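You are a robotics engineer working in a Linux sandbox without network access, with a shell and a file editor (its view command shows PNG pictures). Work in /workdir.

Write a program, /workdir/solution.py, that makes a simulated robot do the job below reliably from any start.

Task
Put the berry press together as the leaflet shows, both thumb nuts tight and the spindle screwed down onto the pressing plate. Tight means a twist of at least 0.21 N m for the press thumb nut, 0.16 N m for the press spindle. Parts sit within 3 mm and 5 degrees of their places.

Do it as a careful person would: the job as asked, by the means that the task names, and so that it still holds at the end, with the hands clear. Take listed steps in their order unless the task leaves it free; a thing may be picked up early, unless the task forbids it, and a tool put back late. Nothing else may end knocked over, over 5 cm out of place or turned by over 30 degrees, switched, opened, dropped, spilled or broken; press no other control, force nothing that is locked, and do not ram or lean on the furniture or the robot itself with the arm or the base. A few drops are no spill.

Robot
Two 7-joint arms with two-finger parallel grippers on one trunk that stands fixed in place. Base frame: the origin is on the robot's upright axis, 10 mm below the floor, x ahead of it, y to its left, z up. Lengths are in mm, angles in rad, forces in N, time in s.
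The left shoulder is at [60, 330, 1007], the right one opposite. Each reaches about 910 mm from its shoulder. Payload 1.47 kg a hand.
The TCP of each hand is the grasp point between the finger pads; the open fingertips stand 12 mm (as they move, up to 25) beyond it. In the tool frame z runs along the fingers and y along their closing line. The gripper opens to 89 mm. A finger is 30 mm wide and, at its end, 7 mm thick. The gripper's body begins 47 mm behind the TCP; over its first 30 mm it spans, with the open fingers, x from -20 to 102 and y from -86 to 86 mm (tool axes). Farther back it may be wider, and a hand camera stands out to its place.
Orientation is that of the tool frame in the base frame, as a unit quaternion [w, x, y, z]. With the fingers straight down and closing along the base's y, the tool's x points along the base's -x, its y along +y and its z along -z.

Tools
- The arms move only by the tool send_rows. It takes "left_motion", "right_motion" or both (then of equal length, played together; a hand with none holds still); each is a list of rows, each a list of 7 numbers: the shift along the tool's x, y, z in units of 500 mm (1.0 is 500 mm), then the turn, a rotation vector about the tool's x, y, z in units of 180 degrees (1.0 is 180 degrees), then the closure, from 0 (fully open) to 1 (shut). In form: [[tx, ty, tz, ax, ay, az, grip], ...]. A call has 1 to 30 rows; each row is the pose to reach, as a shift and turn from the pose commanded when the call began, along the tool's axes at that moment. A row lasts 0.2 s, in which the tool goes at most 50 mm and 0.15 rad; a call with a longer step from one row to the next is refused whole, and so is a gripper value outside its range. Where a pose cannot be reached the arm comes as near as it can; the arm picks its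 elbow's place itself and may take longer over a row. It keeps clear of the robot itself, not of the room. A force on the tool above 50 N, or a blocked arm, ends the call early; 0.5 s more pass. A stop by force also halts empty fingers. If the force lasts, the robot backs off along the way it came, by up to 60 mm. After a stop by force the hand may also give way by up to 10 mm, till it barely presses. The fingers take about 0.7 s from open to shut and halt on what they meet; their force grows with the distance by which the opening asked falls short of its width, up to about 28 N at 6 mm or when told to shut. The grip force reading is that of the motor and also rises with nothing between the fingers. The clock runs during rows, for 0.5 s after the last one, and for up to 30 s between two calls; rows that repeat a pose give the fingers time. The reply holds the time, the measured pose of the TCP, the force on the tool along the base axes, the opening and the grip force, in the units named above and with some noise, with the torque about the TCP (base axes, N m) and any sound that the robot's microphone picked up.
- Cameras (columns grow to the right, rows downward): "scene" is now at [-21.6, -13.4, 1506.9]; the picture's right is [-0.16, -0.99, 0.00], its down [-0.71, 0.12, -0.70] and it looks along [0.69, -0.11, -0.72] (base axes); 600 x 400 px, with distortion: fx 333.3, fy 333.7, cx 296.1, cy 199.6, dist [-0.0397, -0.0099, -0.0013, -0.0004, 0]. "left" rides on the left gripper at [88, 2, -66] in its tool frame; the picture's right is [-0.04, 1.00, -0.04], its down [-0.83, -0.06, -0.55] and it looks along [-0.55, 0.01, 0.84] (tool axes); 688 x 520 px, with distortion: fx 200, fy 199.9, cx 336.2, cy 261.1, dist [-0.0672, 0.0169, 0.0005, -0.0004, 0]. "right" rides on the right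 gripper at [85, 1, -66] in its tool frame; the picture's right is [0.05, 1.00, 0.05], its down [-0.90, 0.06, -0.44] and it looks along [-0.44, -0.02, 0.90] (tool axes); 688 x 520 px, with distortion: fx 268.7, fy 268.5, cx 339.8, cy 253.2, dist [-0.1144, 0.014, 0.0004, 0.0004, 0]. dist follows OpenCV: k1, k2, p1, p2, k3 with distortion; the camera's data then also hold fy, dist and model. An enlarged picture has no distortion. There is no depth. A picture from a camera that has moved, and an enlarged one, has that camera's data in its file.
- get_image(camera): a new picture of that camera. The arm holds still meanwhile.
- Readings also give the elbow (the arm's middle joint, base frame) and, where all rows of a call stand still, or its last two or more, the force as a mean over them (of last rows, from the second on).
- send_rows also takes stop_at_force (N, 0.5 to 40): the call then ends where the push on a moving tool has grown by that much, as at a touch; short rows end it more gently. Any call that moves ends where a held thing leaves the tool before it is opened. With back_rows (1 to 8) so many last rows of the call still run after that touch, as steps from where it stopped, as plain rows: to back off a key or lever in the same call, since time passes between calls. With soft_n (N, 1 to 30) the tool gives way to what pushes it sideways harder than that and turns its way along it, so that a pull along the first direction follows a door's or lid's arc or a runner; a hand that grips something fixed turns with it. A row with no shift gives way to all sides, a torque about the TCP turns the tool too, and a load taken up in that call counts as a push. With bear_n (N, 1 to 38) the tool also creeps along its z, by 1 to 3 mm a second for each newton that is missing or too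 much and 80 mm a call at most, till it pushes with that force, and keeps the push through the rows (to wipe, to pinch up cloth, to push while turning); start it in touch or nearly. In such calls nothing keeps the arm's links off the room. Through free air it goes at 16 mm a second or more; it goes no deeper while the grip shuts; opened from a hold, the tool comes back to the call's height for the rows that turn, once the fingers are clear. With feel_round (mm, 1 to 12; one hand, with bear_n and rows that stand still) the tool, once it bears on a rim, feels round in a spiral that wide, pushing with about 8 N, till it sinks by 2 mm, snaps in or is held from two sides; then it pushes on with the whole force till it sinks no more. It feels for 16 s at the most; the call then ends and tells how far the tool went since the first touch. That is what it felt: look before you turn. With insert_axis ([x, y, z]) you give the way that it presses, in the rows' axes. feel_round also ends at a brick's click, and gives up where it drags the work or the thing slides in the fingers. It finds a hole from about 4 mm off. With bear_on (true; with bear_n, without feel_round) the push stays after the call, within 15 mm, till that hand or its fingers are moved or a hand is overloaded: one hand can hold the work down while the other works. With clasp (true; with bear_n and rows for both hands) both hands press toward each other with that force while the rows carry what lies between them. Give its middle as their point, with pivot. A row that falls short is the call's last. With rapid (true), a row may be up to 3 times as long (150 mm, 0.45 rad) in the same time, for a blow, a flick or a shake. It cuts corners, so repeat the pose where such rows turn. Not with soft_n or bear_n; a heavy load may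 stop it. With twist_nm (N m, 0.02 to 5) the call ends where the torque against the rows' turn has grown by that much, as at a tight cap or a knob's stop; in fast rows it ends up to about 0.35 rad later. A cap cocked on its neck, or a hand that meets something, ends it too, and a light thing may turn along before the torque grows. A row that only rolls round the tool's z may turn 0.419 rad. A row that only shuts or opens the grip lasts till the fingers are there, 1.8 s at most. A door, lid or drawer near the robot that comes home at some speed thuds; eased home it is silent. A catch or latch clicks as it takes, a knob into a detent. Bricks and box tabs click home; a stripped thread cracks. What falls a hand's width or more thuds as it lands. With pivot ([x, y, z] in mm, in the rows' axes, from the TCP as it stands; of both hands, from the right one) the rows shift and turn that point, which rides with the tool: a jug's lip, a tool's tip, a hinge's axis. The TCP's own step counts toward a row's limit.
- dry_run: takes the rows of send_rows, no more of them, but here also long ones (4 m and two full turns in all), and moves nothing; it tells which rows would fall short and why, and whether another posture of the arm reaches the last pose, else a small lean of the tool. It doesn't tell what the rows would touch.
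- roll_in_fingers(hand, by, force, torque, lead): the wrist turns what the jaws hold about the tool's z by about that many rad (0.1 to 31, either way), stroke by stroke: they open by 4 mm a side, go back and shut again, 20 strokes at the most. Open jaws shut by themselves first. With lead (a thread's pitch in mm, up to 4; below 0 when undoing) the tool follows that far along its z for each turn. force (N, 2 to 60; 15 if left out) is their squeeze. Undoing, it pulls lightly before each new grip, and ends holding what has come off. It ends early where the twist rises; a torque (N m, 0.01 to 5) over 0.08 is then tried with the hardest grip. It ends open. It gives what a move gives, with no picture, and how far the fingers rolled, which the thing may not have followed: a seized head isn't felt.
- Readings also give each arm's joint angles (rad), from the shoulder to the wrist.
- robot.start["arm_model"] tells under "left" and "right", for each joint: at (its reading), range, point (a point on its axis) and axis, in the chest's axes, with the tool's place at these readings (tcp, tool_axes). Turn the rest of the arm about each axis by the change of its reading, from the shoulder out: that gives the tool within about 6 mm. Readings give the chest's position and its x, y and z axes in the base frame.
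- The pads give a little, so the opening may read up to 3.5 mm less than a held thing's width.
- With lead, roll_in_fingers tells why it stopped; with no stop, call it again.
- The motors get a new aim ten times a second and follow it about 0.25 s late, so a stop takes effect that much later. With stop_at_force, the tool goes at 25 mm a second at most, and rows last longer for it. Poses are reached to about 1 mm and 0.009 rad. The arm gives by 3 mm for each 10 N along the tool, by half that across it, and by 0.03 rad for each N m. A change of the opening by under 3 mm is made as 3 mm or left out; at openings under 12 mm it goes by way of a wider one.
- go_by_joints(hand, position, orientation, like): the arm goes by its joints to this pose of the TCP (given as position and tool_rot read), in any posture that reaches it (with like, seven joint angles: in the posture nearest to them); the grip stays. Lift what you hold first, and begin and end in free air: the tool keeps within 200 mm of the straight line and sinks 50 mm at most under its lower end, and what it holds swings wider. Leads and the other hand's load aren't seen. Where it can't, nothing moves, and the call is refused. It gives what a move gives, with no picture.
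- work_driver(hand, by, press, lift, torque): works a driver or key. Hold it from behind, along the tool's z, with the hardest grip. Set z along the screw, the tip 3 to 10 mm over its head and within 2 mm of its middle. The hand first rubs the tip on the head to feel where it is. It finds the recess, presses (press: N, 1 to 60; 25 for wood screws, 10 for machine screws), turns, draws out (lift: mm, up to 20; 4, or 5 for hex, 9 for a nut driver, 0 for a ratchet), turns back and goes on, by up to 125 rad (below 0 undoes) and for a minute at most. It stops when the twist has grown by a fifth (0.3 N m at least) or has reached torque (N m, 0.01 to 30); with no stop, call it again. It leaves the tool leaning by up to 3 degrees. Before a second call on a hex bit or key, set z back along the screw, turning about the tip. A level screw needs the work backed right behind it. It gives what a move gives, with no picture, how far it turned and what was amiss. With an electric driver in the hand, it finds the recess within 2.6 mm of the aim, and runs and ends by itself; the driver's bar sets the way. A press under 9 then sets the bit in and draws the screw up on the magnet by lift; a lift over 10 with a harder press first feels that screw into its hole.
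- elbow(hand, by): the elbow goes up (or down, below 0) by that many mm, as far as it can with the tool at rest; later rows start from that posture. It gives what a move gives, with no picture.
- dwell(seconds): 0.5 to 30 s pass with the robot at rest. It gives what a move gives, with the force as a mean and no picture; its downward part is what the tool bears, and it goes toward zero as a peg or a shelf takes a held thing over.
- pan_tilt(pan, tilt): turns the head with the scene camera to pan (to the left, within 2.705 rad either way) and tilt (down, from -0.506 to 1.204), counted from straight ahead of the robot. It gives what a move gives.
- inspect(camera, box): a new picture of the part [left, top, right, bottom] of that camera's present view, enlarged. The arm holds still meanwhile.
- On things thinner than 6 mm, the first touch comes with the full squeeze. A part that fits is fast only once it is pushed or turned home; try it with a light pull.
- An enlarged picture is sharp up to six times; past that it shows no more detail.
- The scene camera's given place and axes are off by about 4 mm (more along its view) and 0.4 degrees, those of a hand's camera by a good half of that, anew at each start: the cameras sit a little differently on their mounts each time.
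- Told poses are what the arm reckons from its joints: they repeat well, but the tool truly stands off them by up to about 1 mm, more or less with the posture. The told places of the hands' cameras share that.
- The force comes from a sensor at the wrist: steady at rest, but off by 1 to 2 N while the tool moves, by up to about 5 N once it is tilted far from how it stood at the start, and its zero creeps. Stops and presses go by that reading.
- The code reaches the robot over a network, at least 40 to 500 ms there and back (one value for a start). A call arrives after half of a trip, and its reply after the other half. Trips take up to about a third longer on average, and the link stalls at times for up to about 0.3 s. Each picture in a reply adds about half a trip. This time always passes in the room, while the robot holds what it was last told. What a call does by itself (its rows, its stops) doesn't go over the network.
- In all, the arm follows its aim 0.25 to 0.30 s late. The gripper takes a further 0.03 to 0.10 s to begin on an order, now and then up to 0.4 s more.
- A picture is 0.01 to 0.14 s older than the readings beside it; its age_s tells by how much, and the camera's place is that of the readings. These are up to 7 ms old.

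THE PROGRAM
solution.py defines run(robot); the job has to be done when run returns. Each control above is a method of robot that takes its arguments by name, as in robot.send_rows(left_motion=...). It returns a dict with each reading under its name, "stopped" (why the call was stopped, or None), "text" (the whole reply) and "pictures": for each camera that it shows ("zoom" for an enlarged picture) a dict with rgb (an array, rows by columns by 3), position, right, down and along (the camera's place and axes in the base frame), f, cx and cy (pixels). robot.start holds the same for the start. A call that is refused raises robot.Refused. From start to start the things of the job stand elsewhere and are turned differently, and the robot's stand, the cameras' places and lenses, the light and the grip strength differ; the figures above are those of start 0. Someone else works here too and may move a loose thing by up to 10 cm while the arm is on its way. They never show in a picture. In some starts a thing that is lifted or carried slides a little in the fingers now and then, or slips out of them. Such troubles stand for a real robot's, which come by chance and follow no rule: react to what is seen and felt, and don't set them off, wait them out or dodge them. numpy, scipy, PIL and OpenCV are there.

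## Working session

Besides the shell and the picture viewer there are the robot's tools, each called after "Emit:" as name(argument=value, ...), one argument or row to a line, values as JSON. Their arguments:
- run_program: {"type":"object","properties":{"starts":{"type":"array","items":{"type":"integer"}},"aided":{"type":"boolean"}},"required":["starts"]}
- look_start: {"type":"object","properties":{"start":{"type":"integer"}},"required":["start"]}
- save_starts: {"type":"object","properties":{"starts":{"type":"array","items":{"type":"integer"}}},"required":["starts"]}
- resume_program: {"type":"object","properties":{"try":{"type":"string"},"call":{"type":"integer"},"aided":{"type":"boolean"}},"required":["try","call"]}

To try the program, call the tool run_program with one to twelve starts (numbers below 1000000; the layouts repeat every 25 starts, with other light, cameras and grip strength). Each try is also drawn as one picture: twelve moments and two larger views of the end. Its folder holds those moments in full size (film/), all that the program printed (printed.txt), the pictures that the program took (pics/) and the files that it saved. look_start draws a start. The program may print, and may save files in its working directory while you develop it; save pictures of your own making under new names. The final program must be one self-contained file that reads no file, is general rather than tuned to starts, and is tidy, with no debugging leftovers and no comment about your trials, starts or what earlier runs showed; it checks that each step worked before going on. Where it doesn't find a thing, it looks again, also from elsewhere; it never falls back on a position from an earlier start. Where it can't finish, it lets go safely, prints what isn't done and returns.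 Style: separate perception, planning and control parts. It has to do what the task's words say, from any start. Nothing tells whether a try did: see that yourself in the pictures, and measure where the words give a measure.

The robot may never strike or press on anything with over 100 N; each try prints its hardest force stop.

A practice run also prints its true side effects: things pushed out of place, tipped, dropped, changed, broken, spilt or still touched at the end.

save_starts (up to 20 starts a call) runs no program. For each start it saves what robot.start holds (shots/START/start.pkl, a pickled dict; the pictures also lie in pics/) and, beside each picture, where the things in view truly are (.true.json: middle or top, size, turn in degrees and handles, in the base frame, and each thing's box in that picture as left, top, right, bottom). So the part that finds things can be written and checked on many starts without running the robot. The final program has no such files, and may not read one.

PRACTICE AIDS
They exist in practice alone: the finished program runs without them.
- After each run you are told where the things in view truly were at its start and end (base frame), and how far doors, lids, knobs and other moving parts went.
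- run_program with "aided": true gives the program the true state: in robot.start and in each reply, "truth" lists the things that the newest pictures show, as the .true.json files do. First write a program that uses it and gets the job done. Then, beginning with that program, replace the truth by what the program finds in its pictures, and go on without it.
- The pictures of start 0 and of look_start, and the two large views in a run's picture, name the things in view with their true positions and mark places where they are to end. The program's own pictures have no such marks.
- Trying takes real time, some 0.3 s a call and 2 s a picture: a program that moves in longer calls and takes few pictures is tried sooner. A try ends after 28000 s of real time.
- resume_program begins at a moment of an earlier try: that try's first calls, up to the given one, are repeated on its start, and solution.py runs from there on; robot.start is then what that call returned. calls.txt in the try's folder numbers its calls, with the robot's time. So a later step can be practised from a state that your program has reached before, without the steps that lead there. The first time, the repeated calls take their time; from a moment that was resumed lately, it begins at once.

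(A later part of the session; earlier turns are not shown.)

Emit:
run_program(
  starts=[214,217,200,201,202,203,204,205,206,207,208,209],
)

```text
start 214: the program ran to its end; ended at 1820 s after 653 calls; force stops 0; side effects: none; picture: runs/032_start214/film.png
truly, at the start (base frame, mm): press pan middle [790.0, -378.0, 844.0], turned -108.0 degrees; basket stave middle [586.0, -27.0, 806.0], turned 75.0 degrees; basket stave middle [554.0, -87.0, 806.0], turned 78.0 degrees; basket stave middle [613.0, -17.0, 806.0], turned 78.0 degrees; basket stave middle [596.0, -96.0, 806.0], turned 78.0 degrees; basket stave middle [655.0, -25.0, 806.0], turned -102.0 degrees; basket stave middle [638.0, -105.0, 806.0], turned -102.0 degrees; basket stave middle [697.0, -34.0, 806.0], turned -102.0 degrees; basket stave middle [680.0, -113.0, 806.0], turned -102.0 degrees; basket hoop middle [552.0, -709.0, 767.0], turned -103.0 degrees; pressing plate middle [573.0, -542.0, 806.0], turned -162.0 degrees; press beam middle [455.0, -629.0, 779.0], turned 85.0 degrees; press thumb nut middle [725.0, 103.0, 755.0], turned 63.0 degrees; press thumb nut middle [637.0, 141.0, 755.0], turned -60.0 degrees; press spindle middle [779.0, -14.0, 774.0], turned 114.0 degrees; stave board middle [661.0, -41.0, 769.0], turned -102.0 degrees
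truly, at the end (base frame, mm): press pan middle [524.0, -275.0, 844.0], turned -113.0 degrees; basket stave middle [495.0, -320.0, 836.0], turned -45.0 degrees; basket stave middle [577.0, -239.0, 836.0], turned -45.0 degrees; basket stave middle [576.0, -320.0, 836.0], turned 45.0 degrees; basket stave middle [496.0, -239.0, 836.0], turned -135.0 degrees; basket stave middle [593.0, -280.0, 836.0], turned 90.0 degrees; basket stave middle [479.0, -279.0, 836.0], turned -90.0 degrees; basket stave middle [537.0, -223.0, 836.0], turned 180.0 degrees; basket stave middle [535.0, -337.0, 836.0], turned 180.0 degrees; basket hoop middle [537.0, -280.0, 877.0], turned -115.0 degrees; pressing plate middle [536.0, -280.0, 853.0], turned -125.0 degrees; press beam middle [537.0, -279.0, 921.0], turned -113.0 degrees; press thumb nut middle [575.0, -187.0, 934.0], turned 137.0 degrees; press thumb nut middle [497.0, -372.0, 934.0], turned 62.0 degrees; press spindle middle [856.0, -58.0, 763.0], turned -176.0 degrees; hoop board middle [529.0, -629.0, 757.0], turned -103.0 degrees
the stave slipped out of the right hand; looking again
the plate slipped out of the right hand; looking again
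the spindle slipped out of the left hand; looking again
Stopping: no hand can bring the spindle to its place
Not done: 1 x spindle not in place
real 2595s cpu 226s

start 217: the program ran to its end; ended at 1500 s after 592 calls; force stops 0; side effects: none; picture: runs/032_start217/film.png
truly, at the start (base frame, mm): press pan middle [847.0, -193.0, 839.0], turned -95.0 degrees; basket stave middle [576.0, 110.0, 803.0], turned 89.0 degrees; basket stave middle [575.0, 31.0, 803.0], turned 89.0 degrees; basket stave middle [617.0, 109.0, 803.0], turned 89.0 degrees; basket stave middle [616.0, 30.0, 803.0], turned 90.0 degrees; basket stave middle [659.0, 109.0, 803.0], turned -91.0 degrees; basket stave middle [658.0, 30.0, 803.0], turned -91.0 degrees; basket stave middle [701.0, 108.0, 803.0], turned -91.0 degrees; basket stave middle [700.0, 29.0, 803.0], turned -91.0 degrees; basket hoop middle [680.0, -533.0, 767.0], turned -90.0 degrees; pressing plate middle [683.0, -381.0, 805.0], turned -90.0 degrees; press beam middle [575.0, -458.0, 780.0], turned -106.0 degrees; press thumb nut middle [638.0, 262.0, 753.0], turned 77.0 degrees; press thumb nut middle [743.0, 208.0, 764.0], turned -179.0 degrees; press spindle middle [756.0, 136.0, 779.0], turned -9.0 degrees
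truly, at the end (base frame, mm): press pan middle [594.0, -157.0, 839.0], turned -99.0 degrees; basket stave middle [620.0, -213.0, 832.0], turned 14.0 degrees; basket stave middle [636.0, -112.0, 832.0], turned -31.0 degrees; basket stave middle [578.0, -207.0, 832.0], turned -32.0 degrees; basket stave middle [654.0, -188.0, 832.0], turned 59.0 degrees; basket stave middle [559.0, -130.0, 832.0], turned -121.0 degrees; basket stave middle [661.0, -146.0, 832.0], turned -76.0 degrees; basket stave middle [553.0, -172.0, 832.0], turned -76.0 degrees; basket stave middle [594.0, -106.0, 832.0], turned 14.0 degrees; basket hoop middle [607.0, -159.0, 872.0], turned -20.0 degrees; pressing plate middle [608.0, -159.0, 849.0], turned -76.0 degrees; press beam middle [607.0, -159.0, 914.0], turned -99.0 degrees; press thumb nut middle [622.0, -63.0, 927.0], turned 71.0 degrees; press thumb nut middle [592.0, -256.0, 927.0], turned -79.0 degrees; press spindle middle [607.0, -159.0, 940.0], turned 139.0 degrees; hoop board middle [638.0, -467.0, 757.0], turned -90.0 degrees
the stave slipped out of the right hand; looking again
the spindle isn't where it should be; looking again
The press is together, with the nuts and the spindle tight.
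real 2370s cpu 130s

start 200: the program ran to its end; ended at 1225 s after 494 calls; force stops 0; side effects: none; picture: runs/032_start200/film.png
truly, at the start (base frame, mm): press pan middle [842.0, -128.0, 850.0], turned -103.0 degrees; basket stave middle [590.0, 188.0, 811.0], turned 89.0 degrees; basket stave middle [588.0, 104.0, 811.0], turned 89.0 degrees; basket stave middle [634.0, 187.0, 811.0], turned 89.0 degrees; basket stave middle [632.0, 103.0, 811.0], turned 89.0 degrees; basket stave middle [679.0, 186.0, 811.0], turned -91.0 degrees; basket stave middle [677.0, 102.0, 811.0], turned -91.0 degrees; basket stave middle [724.0, 185.0, 811.0], turned -91.0 degrees; basket stave middle [722.0, 101.0, 811.0], turned -91.0 degrees; basket hoop middle [715.0, -503.0, 772.0], turned -91.0 degrees; pressing plate middle [759.0, -320.0, 813.0], turned 143.0 degrees; press beam middle [599.0, -409.0, 785.0], turned -109.0 degrees; press thumb nut middle [591.0, 275.0, 770.0], turned -139.0 degrees; press thumb nut middle [597.0, 335.0, 758.0], turned -88.0 degrees; press spindle middle [656.0, 309.0, 772.0], turned 106.0 degrees
truly, at the end (base frame, mm): press pan middle [602.0, -98.0, 850.0], turned -99.0 degrees; basket stave middle [602.0, -43.0, 842.0], turned -166.0 degrees; basket stave middle [630.0, -158.0, 842.0], turned 13.0 degrees; basket stave middle [565.0, -69.0, 842.0], turned 59.0 degrees; basket stave middle [667.0, -132.0, 842.0], turned 59.0 degrees; basket stave middle [647.0, -50.0, 842.0], turned -31.0 degrees; basket stave middle [558.0, -115.0, 842.0], turned -76.0 degrees; basket stave middle [585.0, -151.0, 842.0], turned -31.0 degrees; basket stave middle [673.0, -86.0, 842.0], turned -76.0 degrees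; basket hoop middle [617.0, -100.0, 885.0], turned -10.0 degrees; pressing plate middle [617.0, -100.0, 860.0], turned 169.0 degrees; press beam middle [616.0, -99.0, 930.0], turned -99.0 degrees; press thumb nut middle [600.0, -203.0, 944.0], turned 70.0 degrees; press thumb nut middle [632.0, 3.0, 944.0], turned -178.0 degrees; press spindle middle [616.0, -99.0, 958.0], turned 89.0 degrees; hoop board middle [675.0, -434.0, 762.0], turned -91.0 degrees
the fingers met something on their way to the nut; looking again
The press is together, with the nuts and the spindle tight.
real 1960s cpu 88s

start 201: the program ran to its end; ended at 1468 s after 536 calls; force stops 0; side effects: none; picture: runs/032_start201/film.png
truly, at the start (base frame, mm): press pan middle [880.0, -122.0, 828.0], turned -89.0 degrees; basket stave middle [567.0, 205.0, 791.0], turned 92.0 degrees; basket stave middle [572.0, 126.0, 791.0], turned -85.0 degrees; basket stave middle [592.0, 221.0, 791.0], turned 93.0 degrees; basket stave middle [613.0, 129.0, 791.0], turned 93.0 degrees; basket stave middle [650.0, 210.0, 791.0], turned -87.0 degrees; basket stave middle [655.0, 131.0, 791.0], turned -87.0 degrees; basket stave middle [692.0, 212.0, 791.0], turned -87.0 degrees; basket stave middle [696.0, 134.0, 791.0], turned -87.0 degrees; basket hoop middle [756.0, -477.0, 754.0], turned -89.0 degrees; pressing plate middle [755.0, -322.0, 792.0], turned -89.0 degrees; press beam middle [639.0, -434.0, 766.0], turned -78.0 degrees; press thumb nut middle [632.0, 365.0, 741.0], turned -107.0 degrees; press thumb nut middle [626.0, 266.0, 752.0], turned -170.0 degrees; press spindle middle [766.0, 300.0, 754.0], turned 168.0 degrees
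truly, at the end (base frame, mm): press pan middle [587.0, -69.0, 828.0], turned -103.0 degrees; basket stave middle [645.0, -104.0, 820.0], turned 55.0 degrees; basket stave middle [609.0, -126.0, 820.0], turned -170.0 degrees; basket stave middle [654.0, -62.0, 820.0], turned 100.0 degrees; basket stave middle [568.0, -118.0, 820.0], turned -35.0 degrees; basket stave middle [591.0, -17.0, 820.0], turned 10.0 degrees; basket stave middle [633.0, -26.0, 820.0], turned -35.0 degrees; basket stave middle [545.0, -81.0, 820.0], turned -80.0 degrees; basket stave middle [555.0, -40.0, 820.0], turned -125.0 degrees; basket hoop middle [600.0, -72.0, 860.0], turned -169.0 degrees; pressing plate middle [601.0, -71.0, 837.0], turned -56.0 degrees; press beam middle [601.0, -72.0, 902.0], turned 77.0 degrees; press thumb nut middle [621.0, 23.0, 915.0], turned 149.0 degrees; press thumb nut middle [578.0, -167.0, 915.0], turned 11.0 degrees; press spindle middle [601.0, -72.0, 928.0], turned 58.0 degrees
the spindle isn't where it should be; looking again
The press is together, with the nuts and the spindle tight.
real 2206s cpu 86s

start 202: the program ran to its end; ended at 1456 s after 608 calls; force stops 0; side effects: none; picture: runs/032_start202/film.png
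truly, at the start (base frame, mm): press pan middle [776.0, -61.0, 843.0], turned -78.0 degrees; basket stave middle [560.0, 237.0, 805.0], turned 94.0 degrees; basket stave middle [548.0, 141.0, 805.0], turned 91.0 degrees; basket stave middle [603.0, 240.0, 805.0], turned 94.0 degrees; basket stave middle [609.0, 158.0, 805.0], turned 94.0 degrees; basket stave middle [646.0, 243.0, 805.0], turned -86.0 degrees; basket stave middle [652.0, 161.0, 805.0], turned -86.0 degrees; basket stave middle [690.0, 246.0, 805.0], turned -86.0 degrees; basket stave middle [695.0, 164.0, 805.0], turned -86.0 degrees; basket hoop middle [744.0, -444.0, 767.0], turned -86.0 degrees; pressing plate middle [736.0, -278.0, 807.0], turned -86.0 degrees; press beam middle [612.0, -357.0, 780.0], turned 94.0 degrees; press thumb nut middle [730.0, 348.0, 764.0], turned -8.0 degrees; press thumb nut middle [562.0, 368.0, 753.0], turned -73.0 degrees; press spindle middle [668.0, 395.0, 761.0], turned -62.0 degrees; hoop board middle [698.0, -374.0, 757.0], turned -86.0 degrees
truly, at the end (base frame, mm): press pan middle [594.0, -71.0, 843.0], turned -85.0 degrees; basket stave middle [581.0, -18.0, 835.0], turned 28.0 degrees; basket stave middle [634.0, -121.0, 835.0], turned 28.0 degrees; basket stave middle [552.0, -53.0, 835.0], turned 73.0 degrees; basket stave middle [662.0, -86.0, 835.0], turned 73.0 degrees; basket stave middle [624.0, -15.0, 835.0], turned -17.0 degrees; basket stave middle [556.0, -96.0, 835.0], turned -62.0 degrees; basket stave middle [659.0, -43.0, 835.0], turned -62.0 degrees; basket stave middle [590.0, -125.0, 835.0], turned -17.0 degrees; basket hoop middle [608.0, -69.0, 877.0], turned -25.0 degrees; pressing plate middle [608.0, -69.0, 853.0],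 turned -54.0 degrees; press beam middle [607.0, -70.0, 921.0], turned -85.0 degrees; press thumb nut middle [598.0, 31.0, 934.0], turned 17.0 degrees; press thumb nut middle [616.0, -171.0, 934.0], turned -64.0 degrees; press spindle middle [607.0, -70.0, 947.0], turned 58.0 degrees
the stave slipped out of the left hand; looking again
the plate isn't where it should be; looking again
the plate slipped out of the right hand; looking again
the plate slipped out of the right hand; looking again
The press is together, with the nuts and the spindle tight.
real 2315s cpu 94s

start 203: the program ran to its end; ended at 1473 s after 512 calls; force stops 0; side effects: none; picture: runs/032_start203/film.png
truly, at the start (base frame, mm): press pan middle [738.0, -233.0, 831.0], turned -87.0 degrees; basket stave middle [550.0, 76.0, 792.0], turned 89.0 degrees; basket stave middle [548.0, -8.0, 792.0], turned 89.0 degrees; basket stave middle [595.0, 75.0, 792.0], turned -90.0 degrees; basket stave middle [593.0, -9.0, 792.0], turned 89.0 degrees; basket stave middle [639.0, 74.0, 792.0], turned -91.0 degrees; basket stave middle [637.0, -10.0, 792.0], turned -91.0 degrees; basket stave middle [683.0, 73.0, 792.0], turned -91.0 degrees; basket stave middle [682.0, -11.0, 792.0], turned -91.0 degrees; basket hoop middle [652.0, -586.0, 753.0], turned -94.0 degrees; pressing plate middle [666.0, -435.0, 793.0], turned -94.0 degrees; press beam middle [523.0, -499.0, 766.0], turned 88.0 degrees; press thumb nut middle [577.0, 251.0, 739.0], turned 173.0 degrees; press thumb nut middle [642.0, 243.0, 739.0], turned 105.0 degrees; press spindle middle [535.0, 163.0, 754.0], turned 149.0 degrees
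truly, at the end (base frame, mm): press pan middle [580.0, -205.0, 831.0], turned -101.0 degrees; basket stave middle [627.0, -158.0, 823.0], turned -34.0 degrees; basket stave middle [643.0, -240.0, 823.0], turned 56.0 degrees; basket stave middle [562.0, -256.0, 823.0], turned 146.0 degrees; basket stave middle [606.0, -265.0, 823.0], turned 12.0 degrees; basket stave middle [545.0, -174.0, 823.0], turned -124.0 degrees; basket stave middle [652.0, -196.0, 823.0], turned 102.0 degrees; basket stave middle [536.0, -219.0, 823.0], turned -78.0 degrees; basket stave middle [583.0, -149.0, 823.0], turned -169.0 degrees; basket hoop middle [595.0, -207.0, 865.0], turned -5.0 degrees; pressing plate middle [594.0, -207.0, 841.0], turned -71.0 degrees; press beam middle [594.0, -207.0, 910.0], turned -101.0 degrees; press thumb nut middle [614.0, -106.0, 924.0], turned 131.0 degrees; press thumb nut middle [574.0, -309.0, 924.0], turned 65.0 degrees; press spindle middle [594.0, -207.0, 938.0], turned 177.0 degrees; hoop board middle [615.0, -517.0, 742.0], turned -94.0 degrees
the fingers didn't close on the nut; looking again
The press is together, with the nuts and the spindle tight.
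real 2369s cpu 89s

start 204: the program ran to its end; ended at 1178 s after 482 calls; force stops 0; side effects: none; picture: runs/032_start204/film.png
truly, at the start (base frame, mm): press pan middle [759.0, -95.0, 828.0], turned -80.0 degrees; basket stave middle [536.0, 213.0, 790.0], turned 95.0 degrees; basket stave middle [544.0, 122.0, 790.0], turned 95.0 degrees; basket stave middle [579.0, 216.0, 790.0], turned 93.0 degrees; basket stave middle [586.0, 135.0, 790.0], turned 95.0 degrees; basket stave middle [622.0, 220.0, 790.0], turned -85.0 degrees; basket stave middle [630.0, 138.0, 790.0], turned -85.0 degrees; basket stave middle [666.0, 224.0, 790.0], turned -85.0 degrees; basket stave middle [673.0, 142.0, 790.0], turned -85.0 degrees; basket hoop middle [735.0, -464.0, 752.0], turned -85.0 degrees; pressing plate middle [723.0, -300.0, 792.0], turned -85.0 degrees; press beam middle [593.0, -418.0, 765.0], turned 97.0 degrees; press thumb nut middle [604.0, 265.0, 749.0], turned -25.0 degrees; press thumb nut middle [626.0, 345.0, 738.0], turned 100.0 degrees; press spindle middle [533.0, 383.0, 746.0], turned -156.0 degrees
truly, at the end (base frame, mm): press pan middle [580.0, -68.0, 828.0], turned -101.0 degrees; basket stave middle [545.0, -39.0, 820.0], turned 57.0 degrees; basket stave middle [605.0, -127.0, 820.0], turned 11.0 degrees; basket stave middle [561.0, -118.0, 820.0], turned 147.0 degrees; basket stave middle [641.0, -103.0, 820.0], turned 56.0 degrees; basket stave middle [581.0, -14.0, 820.0], turned 12.0 degrees; basket stave middle [649.0, -59.0, 820.0], turned -78.0 degrees; basket stave middle [536.0, -81.0, 820.0], turned -78.0 degrees; basket stave middle [625.0, -22.0, 820.0], turned -34.0 degrees; basket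 hoop middle [594.0, -71.0, 862.0], turned -29.0 degrees; pressing plate middle [594.0, -71.0, 838.0], turned -62.0 degrees; press beam middle [594.0, -70.0, 906.0], turned -101.0 degrees; press thumb nut middle [612.0, 29.0, 919.0], turned 164.0 degrees; press thumb nut middle [574.0, -170.0, 919.0], turned 104.0 degrees; press spindle middle [594.0, -70.0, 932.0], turned 12.0 degrees
The press is together, with the nuts and the spindle tight.
real 1972s cpu 70s

start 205: the program ran to its end; ended at 1437 s after 539 calls; force stops 0; side effects: none; picture: runs/032_start205/film.png
truly, at the start (base frame, mm): press pan middle [756.0, -295.0, 836.0], turned -101.0 degrees; basket stave middle [603.0, 76.0, 799.0], turned 76.0 degrees; basket stave middle [584.0, -2.0, 799.0], turned 76.0 degrees; basket stave middle [645.0, 66.0, 799.0], turned 76.0 degrees; basket stave middle [625.0, -12.0, 799.0], turned -105.0 degrees; basket stave middle [686.0, 55.0, 799.0], turned -104.0 degrees; basket stave middle [667.0, -23.0, 799.0], turned -104.0 degrees; basket stave middle [727.0, 45.0, 799.0], turned -104.0 degrees; basket stave middle [708.0, -33.0, 799.0], turned -104.0 degrees; basket hoop middle [551.0, -628.0, 762.0], turned -108.0 degrees; pressing plate middle [630.0, -510.0, 801.0], turned -124.0 degrees; press beam middle [447.0, -528.0, 775.0], turned -125.0 degrees; press thumb nut middle [704.0, 207.0, 748.0], turned 149.0 degrees; press thumb nut middle [619.0, 232.0, 748.0], turned -48.0 degrees; press spindle middle [829.0, 182.0, 756.0], turned 15.0 degrees; hoop board middle [533.0, -547.0, 752.0], turned -108.0 degrees
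truly, at the end (base frame, mm): press pan middle [549.0, -181.0, 836.0], turned -121.0 degrees; basket stave middle [552.0, -243.0, 828.0], turned -9.0 degrees; basket stave middle [594.0, -233.0, 828.0], turned 36.0 degrees; basket stave middle [505.0, -179.0, 828.0], turned -99.0 degrees; basket stave middle [607.0, -154.0, 828.0], turned 126.0 degrees; basket stave middle [528.0, -142.0, 828.0], turned -144.0 degrees; basket stave middle [515.0, -220.0, 828.0], turned -54.0 degrees; basket stave middle [616.0, -197.0, 828.0], turned 81.0 degrees; basket stave middle [570.0, -132.0, 828.0], turned 171.0 degrees; basket hoop middle [561.0, -188.0, 870.0], turned -14.0 degrees; pressing plate middle [561.0, -187.0, 846.0], turned -88.0 degrees; press beam middle [562.0, -188.0, 913.0], turned -121.0 degrees; press thumb nut middle [509.0, -272.0, 926.0], turned 110.0 degrees; press thumb nut middle [613.0, -103.0, 926.0], turned -73.0 degrees; press spindle middle [562.0, -188.0, 939.0], turned 28.0 degrees; hoop board middle [533.0, -547.0, 752.0], turned -108.0 degrees
The press is together, with the nuts and the spindle tight.
real 2239s cpu 72s

start 206: the program ran to its end; ended at 1324 s after 517 calls; force stops 0; side effects: none; picture: runs/032_start206/film.png
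truly, at the start (base frame, mm): press pan middle [822.0, -138.0, 833.0], turned -89.0 degrees; basket stave middle [592.0, 183.0, 796.0], turned 91.0 degrees; basket stave middle [592.0, 104.0, 796.0], turned 91.0 degrees; basket stave middle [633.0, 183.0, 796.0], turned 91.0 degrees; basket stave middle [634.0, 104.0, 796.0], turned 91.0 degrees; basket stave middle [675.0, 183.0, 796.0], turned -89.0 degrees; basket stave middle [676.0, 105.0, 796.0], turned -89.0 degrees; basket stave middle [716.0, 184.0, 796.0], turned -89.0 degrees; basket stave middle [717.0, 105.0, 796.0], turned -89.0 degrees; basket hoop middle [730.0, -517.0, 760.0], turned -96.0 degrees; pressing plate middle [750.0, -347.0, 798.0], turned -96.0 degrees; press beam middle [626.0, -423.0, 772.0], turned 91.0 degrees; press thumb nut middle [678.0, 305.0, 747.0], turned 72.0 degrees; press thumb nut middle [721.0, 252.0, 758.0], turned -43.0 degrees; press spindle middle [585.0, 281.0, 760.0], turned 104.0 degrees
truly, at the end (base frame, mm): press pan middle [596.0, -97.0, 833.0], turned -105.0 degrees; basket stave middle [664.0, -93.0, 825.0], turned 98.0 degrees; basket stave middle [617.0, -155.0, 825.0], turned 8.0 degrees; basket stave middle [565.0, -66.0, 825.0], turned 52.0 degrees; basket stave middle [653.0, -134.0, 825.0], turned 53.0 degrees; basket stave middle [554.0, -107.0, 825.0], turned -82.0 degrees; basket stave middle [602.0, -45.0, 825.0], turned 7.0 degrees; basket stave middle [643.0, -56.0, 825.0], turned -37.0 degrees; basket stave middle [575.0, -145.0, 825.0], turned -37.0 degrees; basket hoop middle [609.0, -99.0, 865.0], turned -62.0 degrees; pressing plate middle [610.0, -100.0, 842.0], turned -65.0 degrees; press beam middle [610.0, -100.0, 907.0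], turned -105.0 degrees; press thumb nut middle [584.0, -194.0, 920.0], turned -48.0 degrees; press thumb nut middle [634.0, -6.0, 920.0], turned -31.0 degrees; press spindle middle [610.0, -100.0, 933.0], turned 103.0 degrees; hoop board middle [694.0, -438.0, 750.0], turned -96.0 degrees
the hoop isn't where it should be; looking again
The press is together, with the nuts and the spindle tight.
real 2106s cpu 77s

start 207: the program ran to its end; ended at 1307 s after 498 calls; force stops 0; side effects: none; picture: runs/032_start207/film.png
truly, at the start (base frame, mm): press pan middle [843.0, -185.0, 829.0], turned -95.0 degrees; basket stave middle [563.0, 145.0, 792.0], turned 89.0 degrees; basket stave middle [579.0, 70.0, 792.0], turned 89.0 degrees; basket stave middle [623.0, 149.0, 792.0], turned 89.0 degrees; basket stave middle [621.0, 69.0, 792.0], turned 89.0 degrees; basket stave middle [665.0, 148.0, 792.0], turned -91.0 degrees; basket stave middle [664.0, 69.0, 792.0], turned -91.0 degrees; basket stave middle [707.0, 148.0, 792.0], turned -91.0 degrees; basket stave middle [706.0, 68.0, 792.0], turned -91.0 degrees; basket hoop middle [717.0, -542.0, 754.0], turned -88.0 degrees; pressing plate middle [674.0, -394.0, 792.0], turned -105.0 degrees; press beam middle [599.0, -491.0, 766.0], turned 106.0 degrees; press thumb nut middle [706.0, 305.0, 741.0], turned 18.0 degrees; press thumb nut middle [613.0, 211.0, 752.0], turned -144.0 degrees; press spindle middle [577.0, 304.0, 749.0], turned 134.0 degrees; stave board middle [674.0, 134.0, 756.0], turned -91.0 degrees
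truly, at the end (base frame, mm): press pan middle [589.0, -110.0, 829.0], turned -112.0 degrees; basket stave middle [657.0, -114.0, 821.0], turned 90.0 degrees; basket stave middle [641.0, -154.0, 821.0], turned 45.0 degrees; basket stave middle [561.0, -76.0, 821.0], turned 45.0 degrees; basket stave middle [602.0, -171.0, 821.0], turned 0.0 degrees; basket stave middle [546.0, -115.0, 821.0], turned -90.0 degrees; basket stave middle [601.0, -59.0, 821.0], turned -180.0 degrees; basket stave middle [641.0, -75.0, 821.0], turned -45.0 degrees; basket stave middle [562.0, -155.0, 821.0], turned -45.0 degrees; basket hoop middle [602.0, -114.0, 862.0], turned -99.0 degrees; pressing plate middle [602.0, -115.0, 838.0], turned -71.0 degrees; press beam middle [602.0, -114.0, 904.0], turned -112.0 degrees; press thumb nut middle [638.0, -24.0, 917.0], turned -112.0 degrees; press thumb nut middle [564.0, -206.0, 917.0], turned 12.0 degrees; press spindle middle [602.0, -114.0, 930.0], turned -11.0 degrees; hoop board middle [674.0, -473.0, 744.0], turned -88.0 degrees
The press is together, with the nuts and the spindle tight.
real 2167s cpu 71s

start 208: the program ran to its end; ended at 1468 s after 588 calls; force stops 0; side effects: none; picture: runs/032_start208/film.png
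truly, at the start (base frame, mm): press pan middle [793.0, -232.0, 848.0], turned -87.0 degrees; basket stave middle [555.0, 89.0, 809.0], turned 84.0 degrees; basket stave middle [546.0, 6.0, 809.0], turned 84.0 degrees; basket stave middle [599.0, 85.0, 809.0], turned 84.0 degrees; basket stave middle [571.0, -8.0, 809.0], turned 86.0 degrees; basket stave middle [643.0, 80.0, 809.0], turned -96.0 degrees; basket stave middle [634.0, -3.0, 809.0], turned -96.0 degrees; basket stave middle [687.0, 75.0, 809.0], turned -96.0 degrees; basket stave middle [678.0, -8.0, 809.0], turned -96.0 degrees; basket hoop middle [650.0, -590.0, 769.0], turned -94.0 degrees; pressing plate middle [664.0, -436.0, 809.0], turned -94.0 degrees; press beam middle [514.0, -532.0, 781.0], turned 74.0 degrees; press thumb nut middle [647.0, 145.0, 768.0], turned -55.0 degrees; press thumb nut middle [551.0, 236.0, 756.0], turned 133.0 degrees; press spindle middle [537.0, 174.0, 771.0], turned 133.0 degrees; stave board middle [651.0, 64.0, 771.0], turned -96.0 degrees
truly, at the end (base frame, mm): press pan middle [570.0, -196.0, 848.0], turned -101.0 degrees; basket stave middle [633.0, -231.0, 840.0], turned 57.0 degrees; basket stave middle [526.0, -210.0, 840.0], turned 102.0 degrees; basket stave middle [616.0, -149.0, 840.0], turned -33.0 degrees; basket stave middle [641.0, -186.0, 840.0], turned -78.0 degrees; basket stave middle [534.0, -166.0, 840.0], turned -123.0 degrees; basket stave middle [595.0, -256.0, 840.0], turned -168.0 degrees; basket stave middle [571.0, -141.0, 840.0], turned 12.0 degrees; basket stave middle [552.0, -247.0, 840.0], turned 147.0 degrees; basket hoop middle [584.0, -199.0, 882.0], turned -14.0 degrees; pressing plate middle [585.0, -199.0, 858.0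], turned -69.0 degrees; press beam middle [584.0, -198.0, 927.0], turned -101.0 degrees; press thumb nut middle [603.0, -97.0, 941.0], turned -178.0 degrees; press thumb nut middle [565.0, -299.0, 941.0], turned 44.0 degrees; press spindle middle [584.0, -198.0, 954.0], turned -180.0 degrees; hoop board middle [613.0, -519.0, 759.0], turned -94.0 degrees
the plate isn't where it should be; looking again
The press is together, with the nuts and the spindle tight.
real 2300s cpu 130s

start 209: the program ran to its end; ended at 2945 s after 844 calls; force stops 0; side effects: none; picture: runs/032_start209/film.png
truly, at the start (base frame, mm): press pan middle [815.0, -90.0, 837.0], turned -88.0 degrees; basket stave middle [596.0, 214.0, 801.0], turned 91.0 degrees; basket stave middle [597.0, 135.0, 801.0], turned 91.0 degrees; basket stave middle [638.0, 214.0, 801.0], turned 91.0 degrees; basket stave middle [639.0, 135.0, 801.0], turned 91.0 degrees; basket stave middle [680.0, 215.0, 801.0], turned -89.0 degrees; basket stave middle [681.0, 136.0, 801.0], turned -89.0 degrees; basket stave middle [722.0, 216.0, 801.0], turned -89.0 degrees; basket stave middle [723.0, 136.0, 801.0], turned -89.0 degrees; basket hoop middle [751.0, -451.0, 764.0], turned -86.0 degrees; pressing plate middle [775.0, -271.0, 802.0], turned 173.0 degrees; press beam middle [604.0, -389.0, 776.0], turned 108.0 degrees; press thumb nut middle [638.0, 367.0, 750.0], turned -156.0 degrees; press thumb nut middle [779.0, 367.0, 750.0], turned 61.0 degrees; press spindle middle [744.0, 275.0, 798.0], turned 119.0 degrees
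truly, at the end (base frame, mm): press pan middle [600.0, -89.0, 837.0], turned -94.0 degrees; basket stave middle [663.0, -115.0, 829.0], turned 63.0 degrees; basket stave middle [631.0, -143.0, 829.0], turned 18.0 degrees; basket stave middle [563.0, -65.0, 829.0], turned 63.0 degrees; basket stave middle [638.0, -40.0, 829.0], turned 153.0 degrees; basket stave middle [560.0, -107.0, 829.0], turned -72.0 degrees; basket stave middle [596.0, -38.0, 829.0], turned 18.0 degrees; basket stave middle [589.0, -140.0, 829.0], turned -27.0 degrees; basket stave middle [666.0, -73.0, 829.0], turned -72.0 degrees; basket hoop middle [614.0, -90.0, 870.0], turned -137.0 degrees; pressing plate middle [614.0, -90.0, 846.0], turned -168.0 degrees; press beam middle [613.0, -89.0, 912.0], turned -94.0 degrees; press thumb nut middle [620.0, 7.0, 925.0], turned 110.0 degrees; press thumb nut middle [606.0, -188.0, 925.0], turned 4.0 degrees; press spindle middle [613.0, -89.0, 938.0], turned -26.0 degrees
Stopping: the beam was not found
Not done: 1 x beam not in place, 2 x nut not in place
real 4796s cpu 1439s
```

```bash
cd /workdir; cp -r src src_032; grep -n "roll_in_fingers" runs/032_start209/log.txt | tail -2 | cut -c1-150; n=$(grep -n "roll_in_fingers" runs/032_start209/log.txt | tail -1 | cut -d: -f1); sed -n "$n,$((n+45))p" runs/032_start209/log.txt | cut -c1-170; for d in runs/030_* runs/032_*; do echo $d $(grep -E "^ +beam" $d/log.txt | tail -3 | sed 's/.* m //'); done
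```

```text
683:[439 1039s]     roll_in_fingers right 0 {'by': 25, 'lead': 3.7, 'torque': 0.23} [613.2, -89.0, 995.8] F [-0.2, -0.8, 0.9] gap 65.1 j567 [0.117, 1.
684:[440 1110s]     roll_in_fingers right 0 {'by': 25, 'lead': 3.7, 'torque': 0.23} [613.1, -88.7, 987.9] F [-0.1, -0.9, 0.6] gap 64.4 j567 [-0.003, 1
[440 1110s]     roll_in_fingers right 0 {'by': 25, 'lead': 3.7, 'torque': 0.23} [613.1, -88.7, 987.9] F [-0.1, -0.9, 0.6] gap 64.4 j567 [-0.003, 1.314, 1.121] 14.8 the tw
[441 1111s]     send_rows right 2  [613.1, -88.7, 987.9] F [-0.1, -1.0, 0.5] gap 61.2 j567 [-0.003, 1.314, 1.121]   
[442 1113s]     send_rows right 5  [612.7, -89.1, 1029.4] F [-0.3, -1.2, 0.4] gap 61.2 j567 [-0.003, 1.435, 1.121]   
[443 1113s]    look right [613.1 -89.2 929.4] 77.19256308134331 assemble>act>screw_down>measure>watch
[444 1113s]    look scene [613.1 -89.2 929.4] 77.19256308134331 assemble>act>screw_down>measure>watch
[445 1113s]    look left [613.1 -89.2 929.4] 77.19256308134331 assemble>act>screw_down>measure>watch
[445 1113s] refit 0.6s [443, 444, 445]
        spindle [612.7 -88.8 937.7] yaw -56.0 tilt 0.2 s 0.933 m 0.77/362
        beam [612.4 -88.7 911.9] yaw 175.6 tilt 0.4 s 0.933 m 0.82/362
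[446 1117s]     send_rows right 10  [532.6, -200.6, 1061.7] F [0.3, -1.4, -1.1] gap 61.2 j567 [0.559, 0.955, -0.129]   
[447 1117s]    look right [601.9 -85.5 850.2] 160 assemble>check_press>find_pan_again>look_round
[448 1119s]     send_rows right 7  [528.4, -113.4, 1087.2] F [-0.2, -1.7, -1.2] gap 61.2 j567 [0.019, 1.049, -0.003]   
[449 1119s]    look right [601.9 -85.5 850.2] 160 assemble>check_press>find_pan_again>look_round
[450 1121s]     send_rows right 7  [463.7, -56.6, 1057.2] F [-1.5, -1.8, -1.3] gap 61.2 j567 [-0.485, 0.913, 0.094]   
[451 1121s]    look right [601.9 -85.5 850.2] 160 assemble>check_press>find_pan_again>look_round
[451 1121s] fit 0.0s [447, 449, 451]
        pan [601.2 -86.3 850.2] yaw -1.9 tilt 0.1 s 0.933 m 0.36/215
[451 1121s] fit 0.0s [447, 449, 451]
        pan [595.8 -86.6 850.2] yaw -11.1 tilt 0.1 s 0.933 m 0.38/220
[451 1121s] fit 0.0s [447, 449, 451]
        pan [600.2 -91.3 850.1] yaw 6.9 tilt 0.1 s 0.933 m 0.56/203
[451 1121s] fit 0.0s [447, 449, 451]
        pan [602.5 -82.1 850.2] yaw -35.4 tilt 0.1 s 0.933 m 0.54/237
[451 1121s] fit 0.0s [447, 449, 451]
        pan [601.2 -94.4 850.1] yaw 20.4 tilt 0.1 s 0.933 m 0.53/207
[451 1121s] fit 0.0s [447, 449, 451]
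        pan [602.8 -97.5 850.1] yaw 36.2 tilt 0.1 s 0.933 m 0.50/184
[451 1121s] fit 0.0s [447, 449, 451]
        pan [590.5 -99.8 850.1] yaw 8.0 tilt 0.1 s 0.933 m 0.27/179
[451 1121s] fit 0.0s [447, 449, 451]
        spindle [612.4 -89.5 938.2] yaw -50.8 tilt 0.1 s 0.933 m 0.71/342
[451 1121s] fit 0.0s [447, 449, 451]
        nut [601.5   7.6 925.6] yaw 164.3 tilt 1.0 s 0.933 m 0.34/190
[451 1121s] fit 0.0s [447, 449, 451]
        nut [ 622.  -189.8  926. ] yaw -173.4 tilt 0.2 s 0.933 m 0.27/190
[451 1121s] fit 0.0s [447, 449, 451]
        beam [612.8 -89.2 912.2] yaw -173.3 tilt 0.2 s 0.933 m 0.34/390
[451 1121s] fit 0.0s [447, 449, 451]
        plate [613.9 -89.5 844.6] yaw -150.5 tilt 0.5 s 0.933 m 0.43/184
[452 1127s]     send_rows right 20  [417.8, -372.7, 1071.5] F [-0.4, -1.5, -0.6] gap 61.2 j567 [0.234, 1.145, 0.853]   
[453 1129s]     send_rows right 8  [399.5, -500.4, 1077.7] F [0.3, -1.7, -0.6] gap 61.2 j567 [0.349, 1.487, 1.279]   
[454 1131s]     send_rows right 2  [399.5, -500.3, 1077.5] F [0.4, -1.5, -0.5] gap 88.9 j567 [0.349, 1.485, 1.278]   
[455 1136s]     send_rows left 20  [515.5, 232.7, 1002.6] F [0.0, 0.4, -0.3] gap 88.5 j567 [-0.225, 0.682, 0.401]   
[456 1138s]     send_rows left 7  [557.2, 139.8, 976.3] F [0.0, 0.3, -0.2] gap 88.5 j567 [-0.703, 0.778, 0.3]   
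[457 1138s]    look left [689.6 201.6 761.3] 175 assemble>act>next_move>find>look_round
[458 1140s]     send_rows left 7  [609.1, 213.4, 1009.5] F [0.0, 0.3, -0.3] gap 88.5 j567 [-0.031, 0.841, 0.038]   
runs/030_start13 0.80/338 0.81/327 0.86/323
runs/030_start14 0.69/395 0.77/365 0.82/302
runs/030_start15 0.82/330 0.78/361 0.86/320
runs/030_start16 0.80/308 0.80/352 0.85/325
runs/030_start17 0.86/441 0.81/275 0.83/276
runs/030_start18 0.75/303 0.78/344 0.86/318
runs/030_start19 0.76/374 0.80/361 0.81/331
runs/030_start20 0.74/313 0.77/350 0.80/314
runs/030_start21 0.80/327 0.79/354 0.85/326
runs/030_start22 0.41/290 0.81/359 0.84/319
runs/030_start23 0.79/307 0.82/339 0.83/303
runs/030_start24 0.76/370 0.78/344 0.82/316
runs/032_start200 0.79/307 0.80/351 0.82/311
runs/032_start201 0.78/233 0.79/355 0.84/324
runs/032_start202 0.80/328 0.73/357 0.81/316
runs/032_start203 0.78/291 0.74/361 0.82/314
runs/032_start204 0.74/328 0.70/355 0.79/322
runs/032_start205 0.70/246 0.75/362 0.82/334
runs/032_start206 0.79/306 0.77/374 0.86/321
runs/032_start207 0.76/214 0.81/357 0.84/319
runs/032_start208 0.79/286 0.76/350 0.84/301
runs/032_start209 0.00/0 0.25/680 0.25/680
runs/032_start214 0.79/291 0.80/270 0.89/399
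runs/032_start217 0.80/293 0.75/362 0.83/304
```

```bash
cd /workdir && n=$(grep -n "spindle slipped" runs/032_start214/log.txt | tail -1 | cut -d: -f1); sed -n "$((n-50)),$((n+3))p" runs/032_start214/log.txt | grep -v look | cut -c1-200; sed -n "$n,\$p" runs/032_start214/log.txt | grep -E "plan_|spindle \[" | cut -c1-200; cat dev/show.py
```

```text
[544 1455s]       off aim [-1.4  1.8  0.3] [ 0.1  0.1 -0.2]
[545 1457s]     send_rows right 2  [399.2, -643.9, 1077.4] F [0.5, -0.7, 0.3] gap 88.8 j567 [0.546, 1.719, 0.941]   
[546 1457s] fit 0.1s [538, 540, 542, 546]
        rack [661.1 -41.6 768.8] yaw -11.5 tilt 0.2 s 0.952 m 0.79/835
[546 1457s] refit 0.2s [538, 540, 542, 546]
        spindle [ 535.8 -279.4  966.9] yaw -22.5 tilt 0.1 s 0.952 m 0.00/0
[546 1457s] search 7.4s spindle [538, 540, 542, 546]
        spindle [778.5 -14.4 773.9] yaw -37.6 tilt 75.6 s 0.952 m 0.70/604
[546 1457s] plan_move 6.6s spindle [778.5 -14.4 773.9] yaw -37.6 tilt 75.6 s 0.952 m 0.70/604 NONE
[546 1457s] plan_push 10.4s spindle [778.5 -14.4 773.9] yaw -37.6 tilt 75.6 s 0.952 m 0.70/604 -> left [766.5 -10.  810.8] [750.4 -42.2 810.8] z [ 0.6 -0.  -0.8]
[547 1489s]     send_rows left 20  [670.4, 95.8, 1077.0] F [0.0, 0.0, -0.1] gap 0.0 j567 [-0.262, 0.761, 0.545]   
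[548 1492s]     send_rows left 13  [741.5, -11.8, 846.2] F [0.0, -0.4, 0.3] gap 0.0 j567 [-0.862, 0.511, 0.661]   
[548 1492s]       off aim [-0.3 -1.8  1.4] [-0.3 -0.2 -0.3]
[549 1494s]     send_rows left 2 {'stop_at_force': 8} [740.9, -9.7, 845.1] F [-0.2, -0.6, 0.2] gap 0.0 j567 [-0.86, 0.52, 0.661]   
[550 1495s]     send_rows left 2 {'stop_at_force': 8} [740.8, -10.1, 845.9] F [0.1, -0.3, -0.1] gap 0.0 j567 [-0.86, 0.522, 0.661]   
[551 1498s]     send_rows left 9 {'stop_at_force': 5} [766.8, -10.2, 810.0] F [0.0, -0.2, -0.1] gap 0.0 j567 [-0.845, 0.518, 0.621]   
[552 1501s]     send_rows left 8 {'stop_at_force': 7} [752.1, -40.3, 814.5] F [-0.1, 0.3, 0.1] gap 0.0 j567 [-0.848, 0.538, 0.668]  stopped in row 8 (left hand): the force on the tool changed by as mu
[553 1503s]     send_rows left 5  [728.0, -39.4, 848.8] F [0.4, -0.5, 0.2] gap 0.0 j567 [-0.855, 0.543, 0.702]   
[554 1508s]     send_rows left 20  [563.2, 230.1, 1076.6] F [0.0, 0.0, -0.6] gap 0.0 j567 [0.29, 0.867, 0.642]   
[555 1511s]     send_rows left 13  [399.2, 500.8, 1076.7] F [0.1, -0.3, -0.2] gap 0.0 j567 [0.379, 1.599, 1.073]   
[556 1513s]     send_rows left 2  [399.4, 500.5, 1076.7] F [0.0, -0.1, -0.1] gap 88.8 j567 [0.379, 1.599, 1.073]   
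[557 1518s]     send_rows right 20  [695.5, -161.6, 983.4] F [0.5, -0.5, 0.2] gap 88.8 j567 [0.782, 0.911, -0.208]   
[559 1522s]     send_rows right 7  [694.8, -69.4, 1012.1] F [1.3, -0.4, 0.0] gap 88.8 j567 [0.26, 1.04, -0.127]   
[561 1525s]     send_rows right 7  [630.2, -4.4, 981.0] F [1.9, -0.9, 0.5] gap 88.8 j567 [-0.318, 0.759, -0.035]   
[563 1531s]     send_rows right 20  [464.7, -461.3, 1050.0] F [0.7, -0.5, 0.1] gap 88.8 j567 [-0.171, 1.072, 1.028]   
[564 1533s]     send_rows right 8  [399.5, -643.7, 1078.0] F [0.7, 0.3, 0.6] gap 88.8 j567 [0.047, 1.569, 1.346]   
[565 1533s] fit 0.1s [558, 560, 562, 565]
        rack [660.9 -41.8 769. ] yaw -11.5 tilt 0.2 s 0.952 m 0.80/978
[565 1533s] refit 0.3s [558, 560, 562, 565]
        spindle [ 535.8 -279.4  966.9] yaw -22.5 tilt 0.1 s 0.952 m 0.00/0
[565 1533s] search 7.2s spindle [558, 560, 562, 565]
        spindle [771.  -23.8 774.3] yaw -33.4 tilt 75.6 s 0.952 m 0.71/602
[565 1533s] plan_move 1.7s spindle [771.  -23.8 774.3] yaw -33.4 tilt 75.6 s 0.952 m 0.71/602 -> left tilt -82 w 45 goal [739.3 103.3 752.3] on rack
[566 1549s]     send_rows left 20  [699.2, 27.8, 864.9] F [-0.3, -0.3, -0.5] gap 62.7 j567 [0.042, 0.581, 1.751]   
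[567 1550s]     send_rows left 3  [744.3, -41.9, 833.2] F [0.2, 0.4, 0.1] gap 62.7 j567 [-0.033, 0.728, 1.81]   
[570 1550s] refit 0.0s [568, 569, 570]
        spindle [771.2 -23.6 773.7] yaw -33.2 tilt 75.6 s 0.952 m 0.70/326
[571 1554s]     send_rows left 2 {'stop_at_force': 8} [742.8, -43.7, 833.4] F [-0.2, -0.1, 0.1] gap 62.7 j567 [-0.033, 0.691, 1.819]   
[572 1556s]     send_rows left 9 {'stop_at_force': 5} [756.7, -51.9, 793.4] F [0.0, -0.2, 0.1] gap 62.7 j567 [-0.031, 0.707, 1.813]   
[573 1558s]     send_rows left 2  [756.6, -52.7, 793.0] F [0.0, -0.1, 0.3] gap 45.1 j567 [-0.035, 0.709, 1.819]   
[574 1560s]     send_rows left 7 {'stop_at_force': 10} [756.4, -52.5, 822.6] F [0.1, 0.0, -1.3] gap 45.1 j567 [-0.031, 0.756, 1.819]   
[575 1563s]     send_rows left 20  [746.9, -32.9, 883.3] F [-0.1, -0.2, 0.1] gap 0.0 j567 [-0.031, 0.826, 1.628]  stopped in row 5 (left hand): the held thing left the tool; the commanded pose is now 
[576 1564s]     send_rows left 2  [746.8, -33.0, 883.3] F [0.0, -0.1, -0.1] gap 12.0 j567 [-0.031, 0.827, 1.628]   
[577 1566s]     send_rows left 5  [734.3, -23.7, 921.6] F [-0.1, -0.1, -0.5] gap 12.0 j567 [-0.023, 0.853, 1.625]   
[578 1571s]     send_rows left 20  [429.4, 452.9, 1063.2] F [-0.3, 0.0, 0.0] gap 12.0 j567 [0.387, 1.459, 1.129]   
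        spindle [ 535.9 -279.6  966.9] yaw -22.3 tilt 0.1 s 0.952 m 0.00/0
[600 1614s] search 4.5s spindle [588, 590, 592, 600]
        spindle [855.7 -58.3 762.6] yaw -99.8 tilt 75.7 s 0.952 m 0.72/612
[600 1614s] plan_move 6.4s spindle [855.7 -58.3 762.6] yaw -99.8 tilt 75.7 s 0.952 m 0.72/612 NONE
        spindle [ 535.9 -279.6  966.9] yaw -22.3 tilt 0.1 s 0.952 m 0.00/0
[610 1647s] search 4.3s spindle [603, 605, 607, 610]
        spindle [855.7 -58.5 762.7] yaw -94.6 tilt 75.6 s 0.952 m 0.74/636
[610 1647s] plan_move 6.5s spindle [855.7 -58.5 762.7] yaw -94.6 tilt 75.6 s 0.952 m 0.74/636 NONE
[610 1647s] plan_push 7.8s spindle [855.7 -58.5 762.7] yaw -94.6 tilt 75.6 s 0.952 m 0.74/636 NONE
        spindle [ 535.9 -279.6  966.9] yaw -22.3 tilt 0.1 s 0.952 m 0.00/0
[626 1706s] search 4.3s spindle [619, 621, 623, 626]
        spindle [855.7 -58.6 763.1] yaw -94.0 tilt 75.7 s 0.952 m 0.74/635
[626 1706s] plan_move 6.4s spindle [855.7 -58.6 763.1] yaw -94.0 tilt 75.7 s 0.952 m 0.74/635 NONE
[626 1706s] plan_push 7.6s spindle [855.7 -58.6 763.1] yaw -94.0 tilt 75.7 s 0.952 m 0.74/635 NONE
        spindle [ 535.9 -279.6  966.9] yaw -22.3 tilt 0.1 s 0.952 m 0.00/0
[636 1746s] search 4.6s spindle [629, 631, 633, 636]
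        spindle [855.9 -58.4 762.7] yaw -94.1 tilt 75.7 s 0.952 m 0.74/635
[636 1746s] plan_move 6.1s spindle [855.9 -58.4 762.7] yaw -94.1 tilt 75.7 s 0.952 m 0.74/635 NONE
[636 1746s] plan_push 7.4s spindle [855.9 -58.4 762.7] yaw -94.1 tilt 75.7 s 0.952 m 0.74/635 NONE
        spindle [ 535.9 -279.6  966.9] yaw -22.3 tilt 0.1 s 0.952 m 0.00/0
[646 1789s] search 4.4s spindle [639, 641, 643, 646]
        spindle [855.7 -58.5 762.8] yaw -95.0 tilt 75.6 s 0.952 m 0.74/636
[646 1789s] plan_move 6.5s spindle [855.7 -58.5 762.8] yaw -95.0 tilt 75.6 s 0.952 m 0.74/636 NONE
[646 1789s] plan_push 7.7s spindle [855.7 -58.5 762.8] yaw -95.0 tilt 75.6 s 0.952 m 0.74/636 NONE
# show.py run kind n... : crops round the thing of this kind nearest the view's point, with the scene as it was after (next record)
from tools import *
r=Run(sys.argv[1]); kind=sys.argv[2]; ims=[]
ns=[int(a) for a in sys.argv[3:] if a.isdigit()]
for n in ns:
    v=r.view(n); sc=r.scene(n)
    ts=sorted(sc.all(kind),key=lambda t:norm(t.middle-v.point))[:1] if kind!='all' else sc.things
    im=draw(v,ts if 'raw' not in sys.argv else [],sc.things,1); cv2.putText(im,f'{n} {v.camera.name}',(5,18),0,.6,(255,255,0),2); ims.append(cv2.resize(im,(640,int(640*im.shape[0]/im.shape[1]))))
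ims=[cv2.copyMakeBorder(i,0,484-i.shape[0],0,0,0) for i in ims]; ims+=[ims[0]*0]*(-len(ims)%3)
cv2.imwrite('/workdir/v/a.png',np.vstack([np.hstack(ims[i:i+3]) for i in range(0,len(ims),3)]))
```

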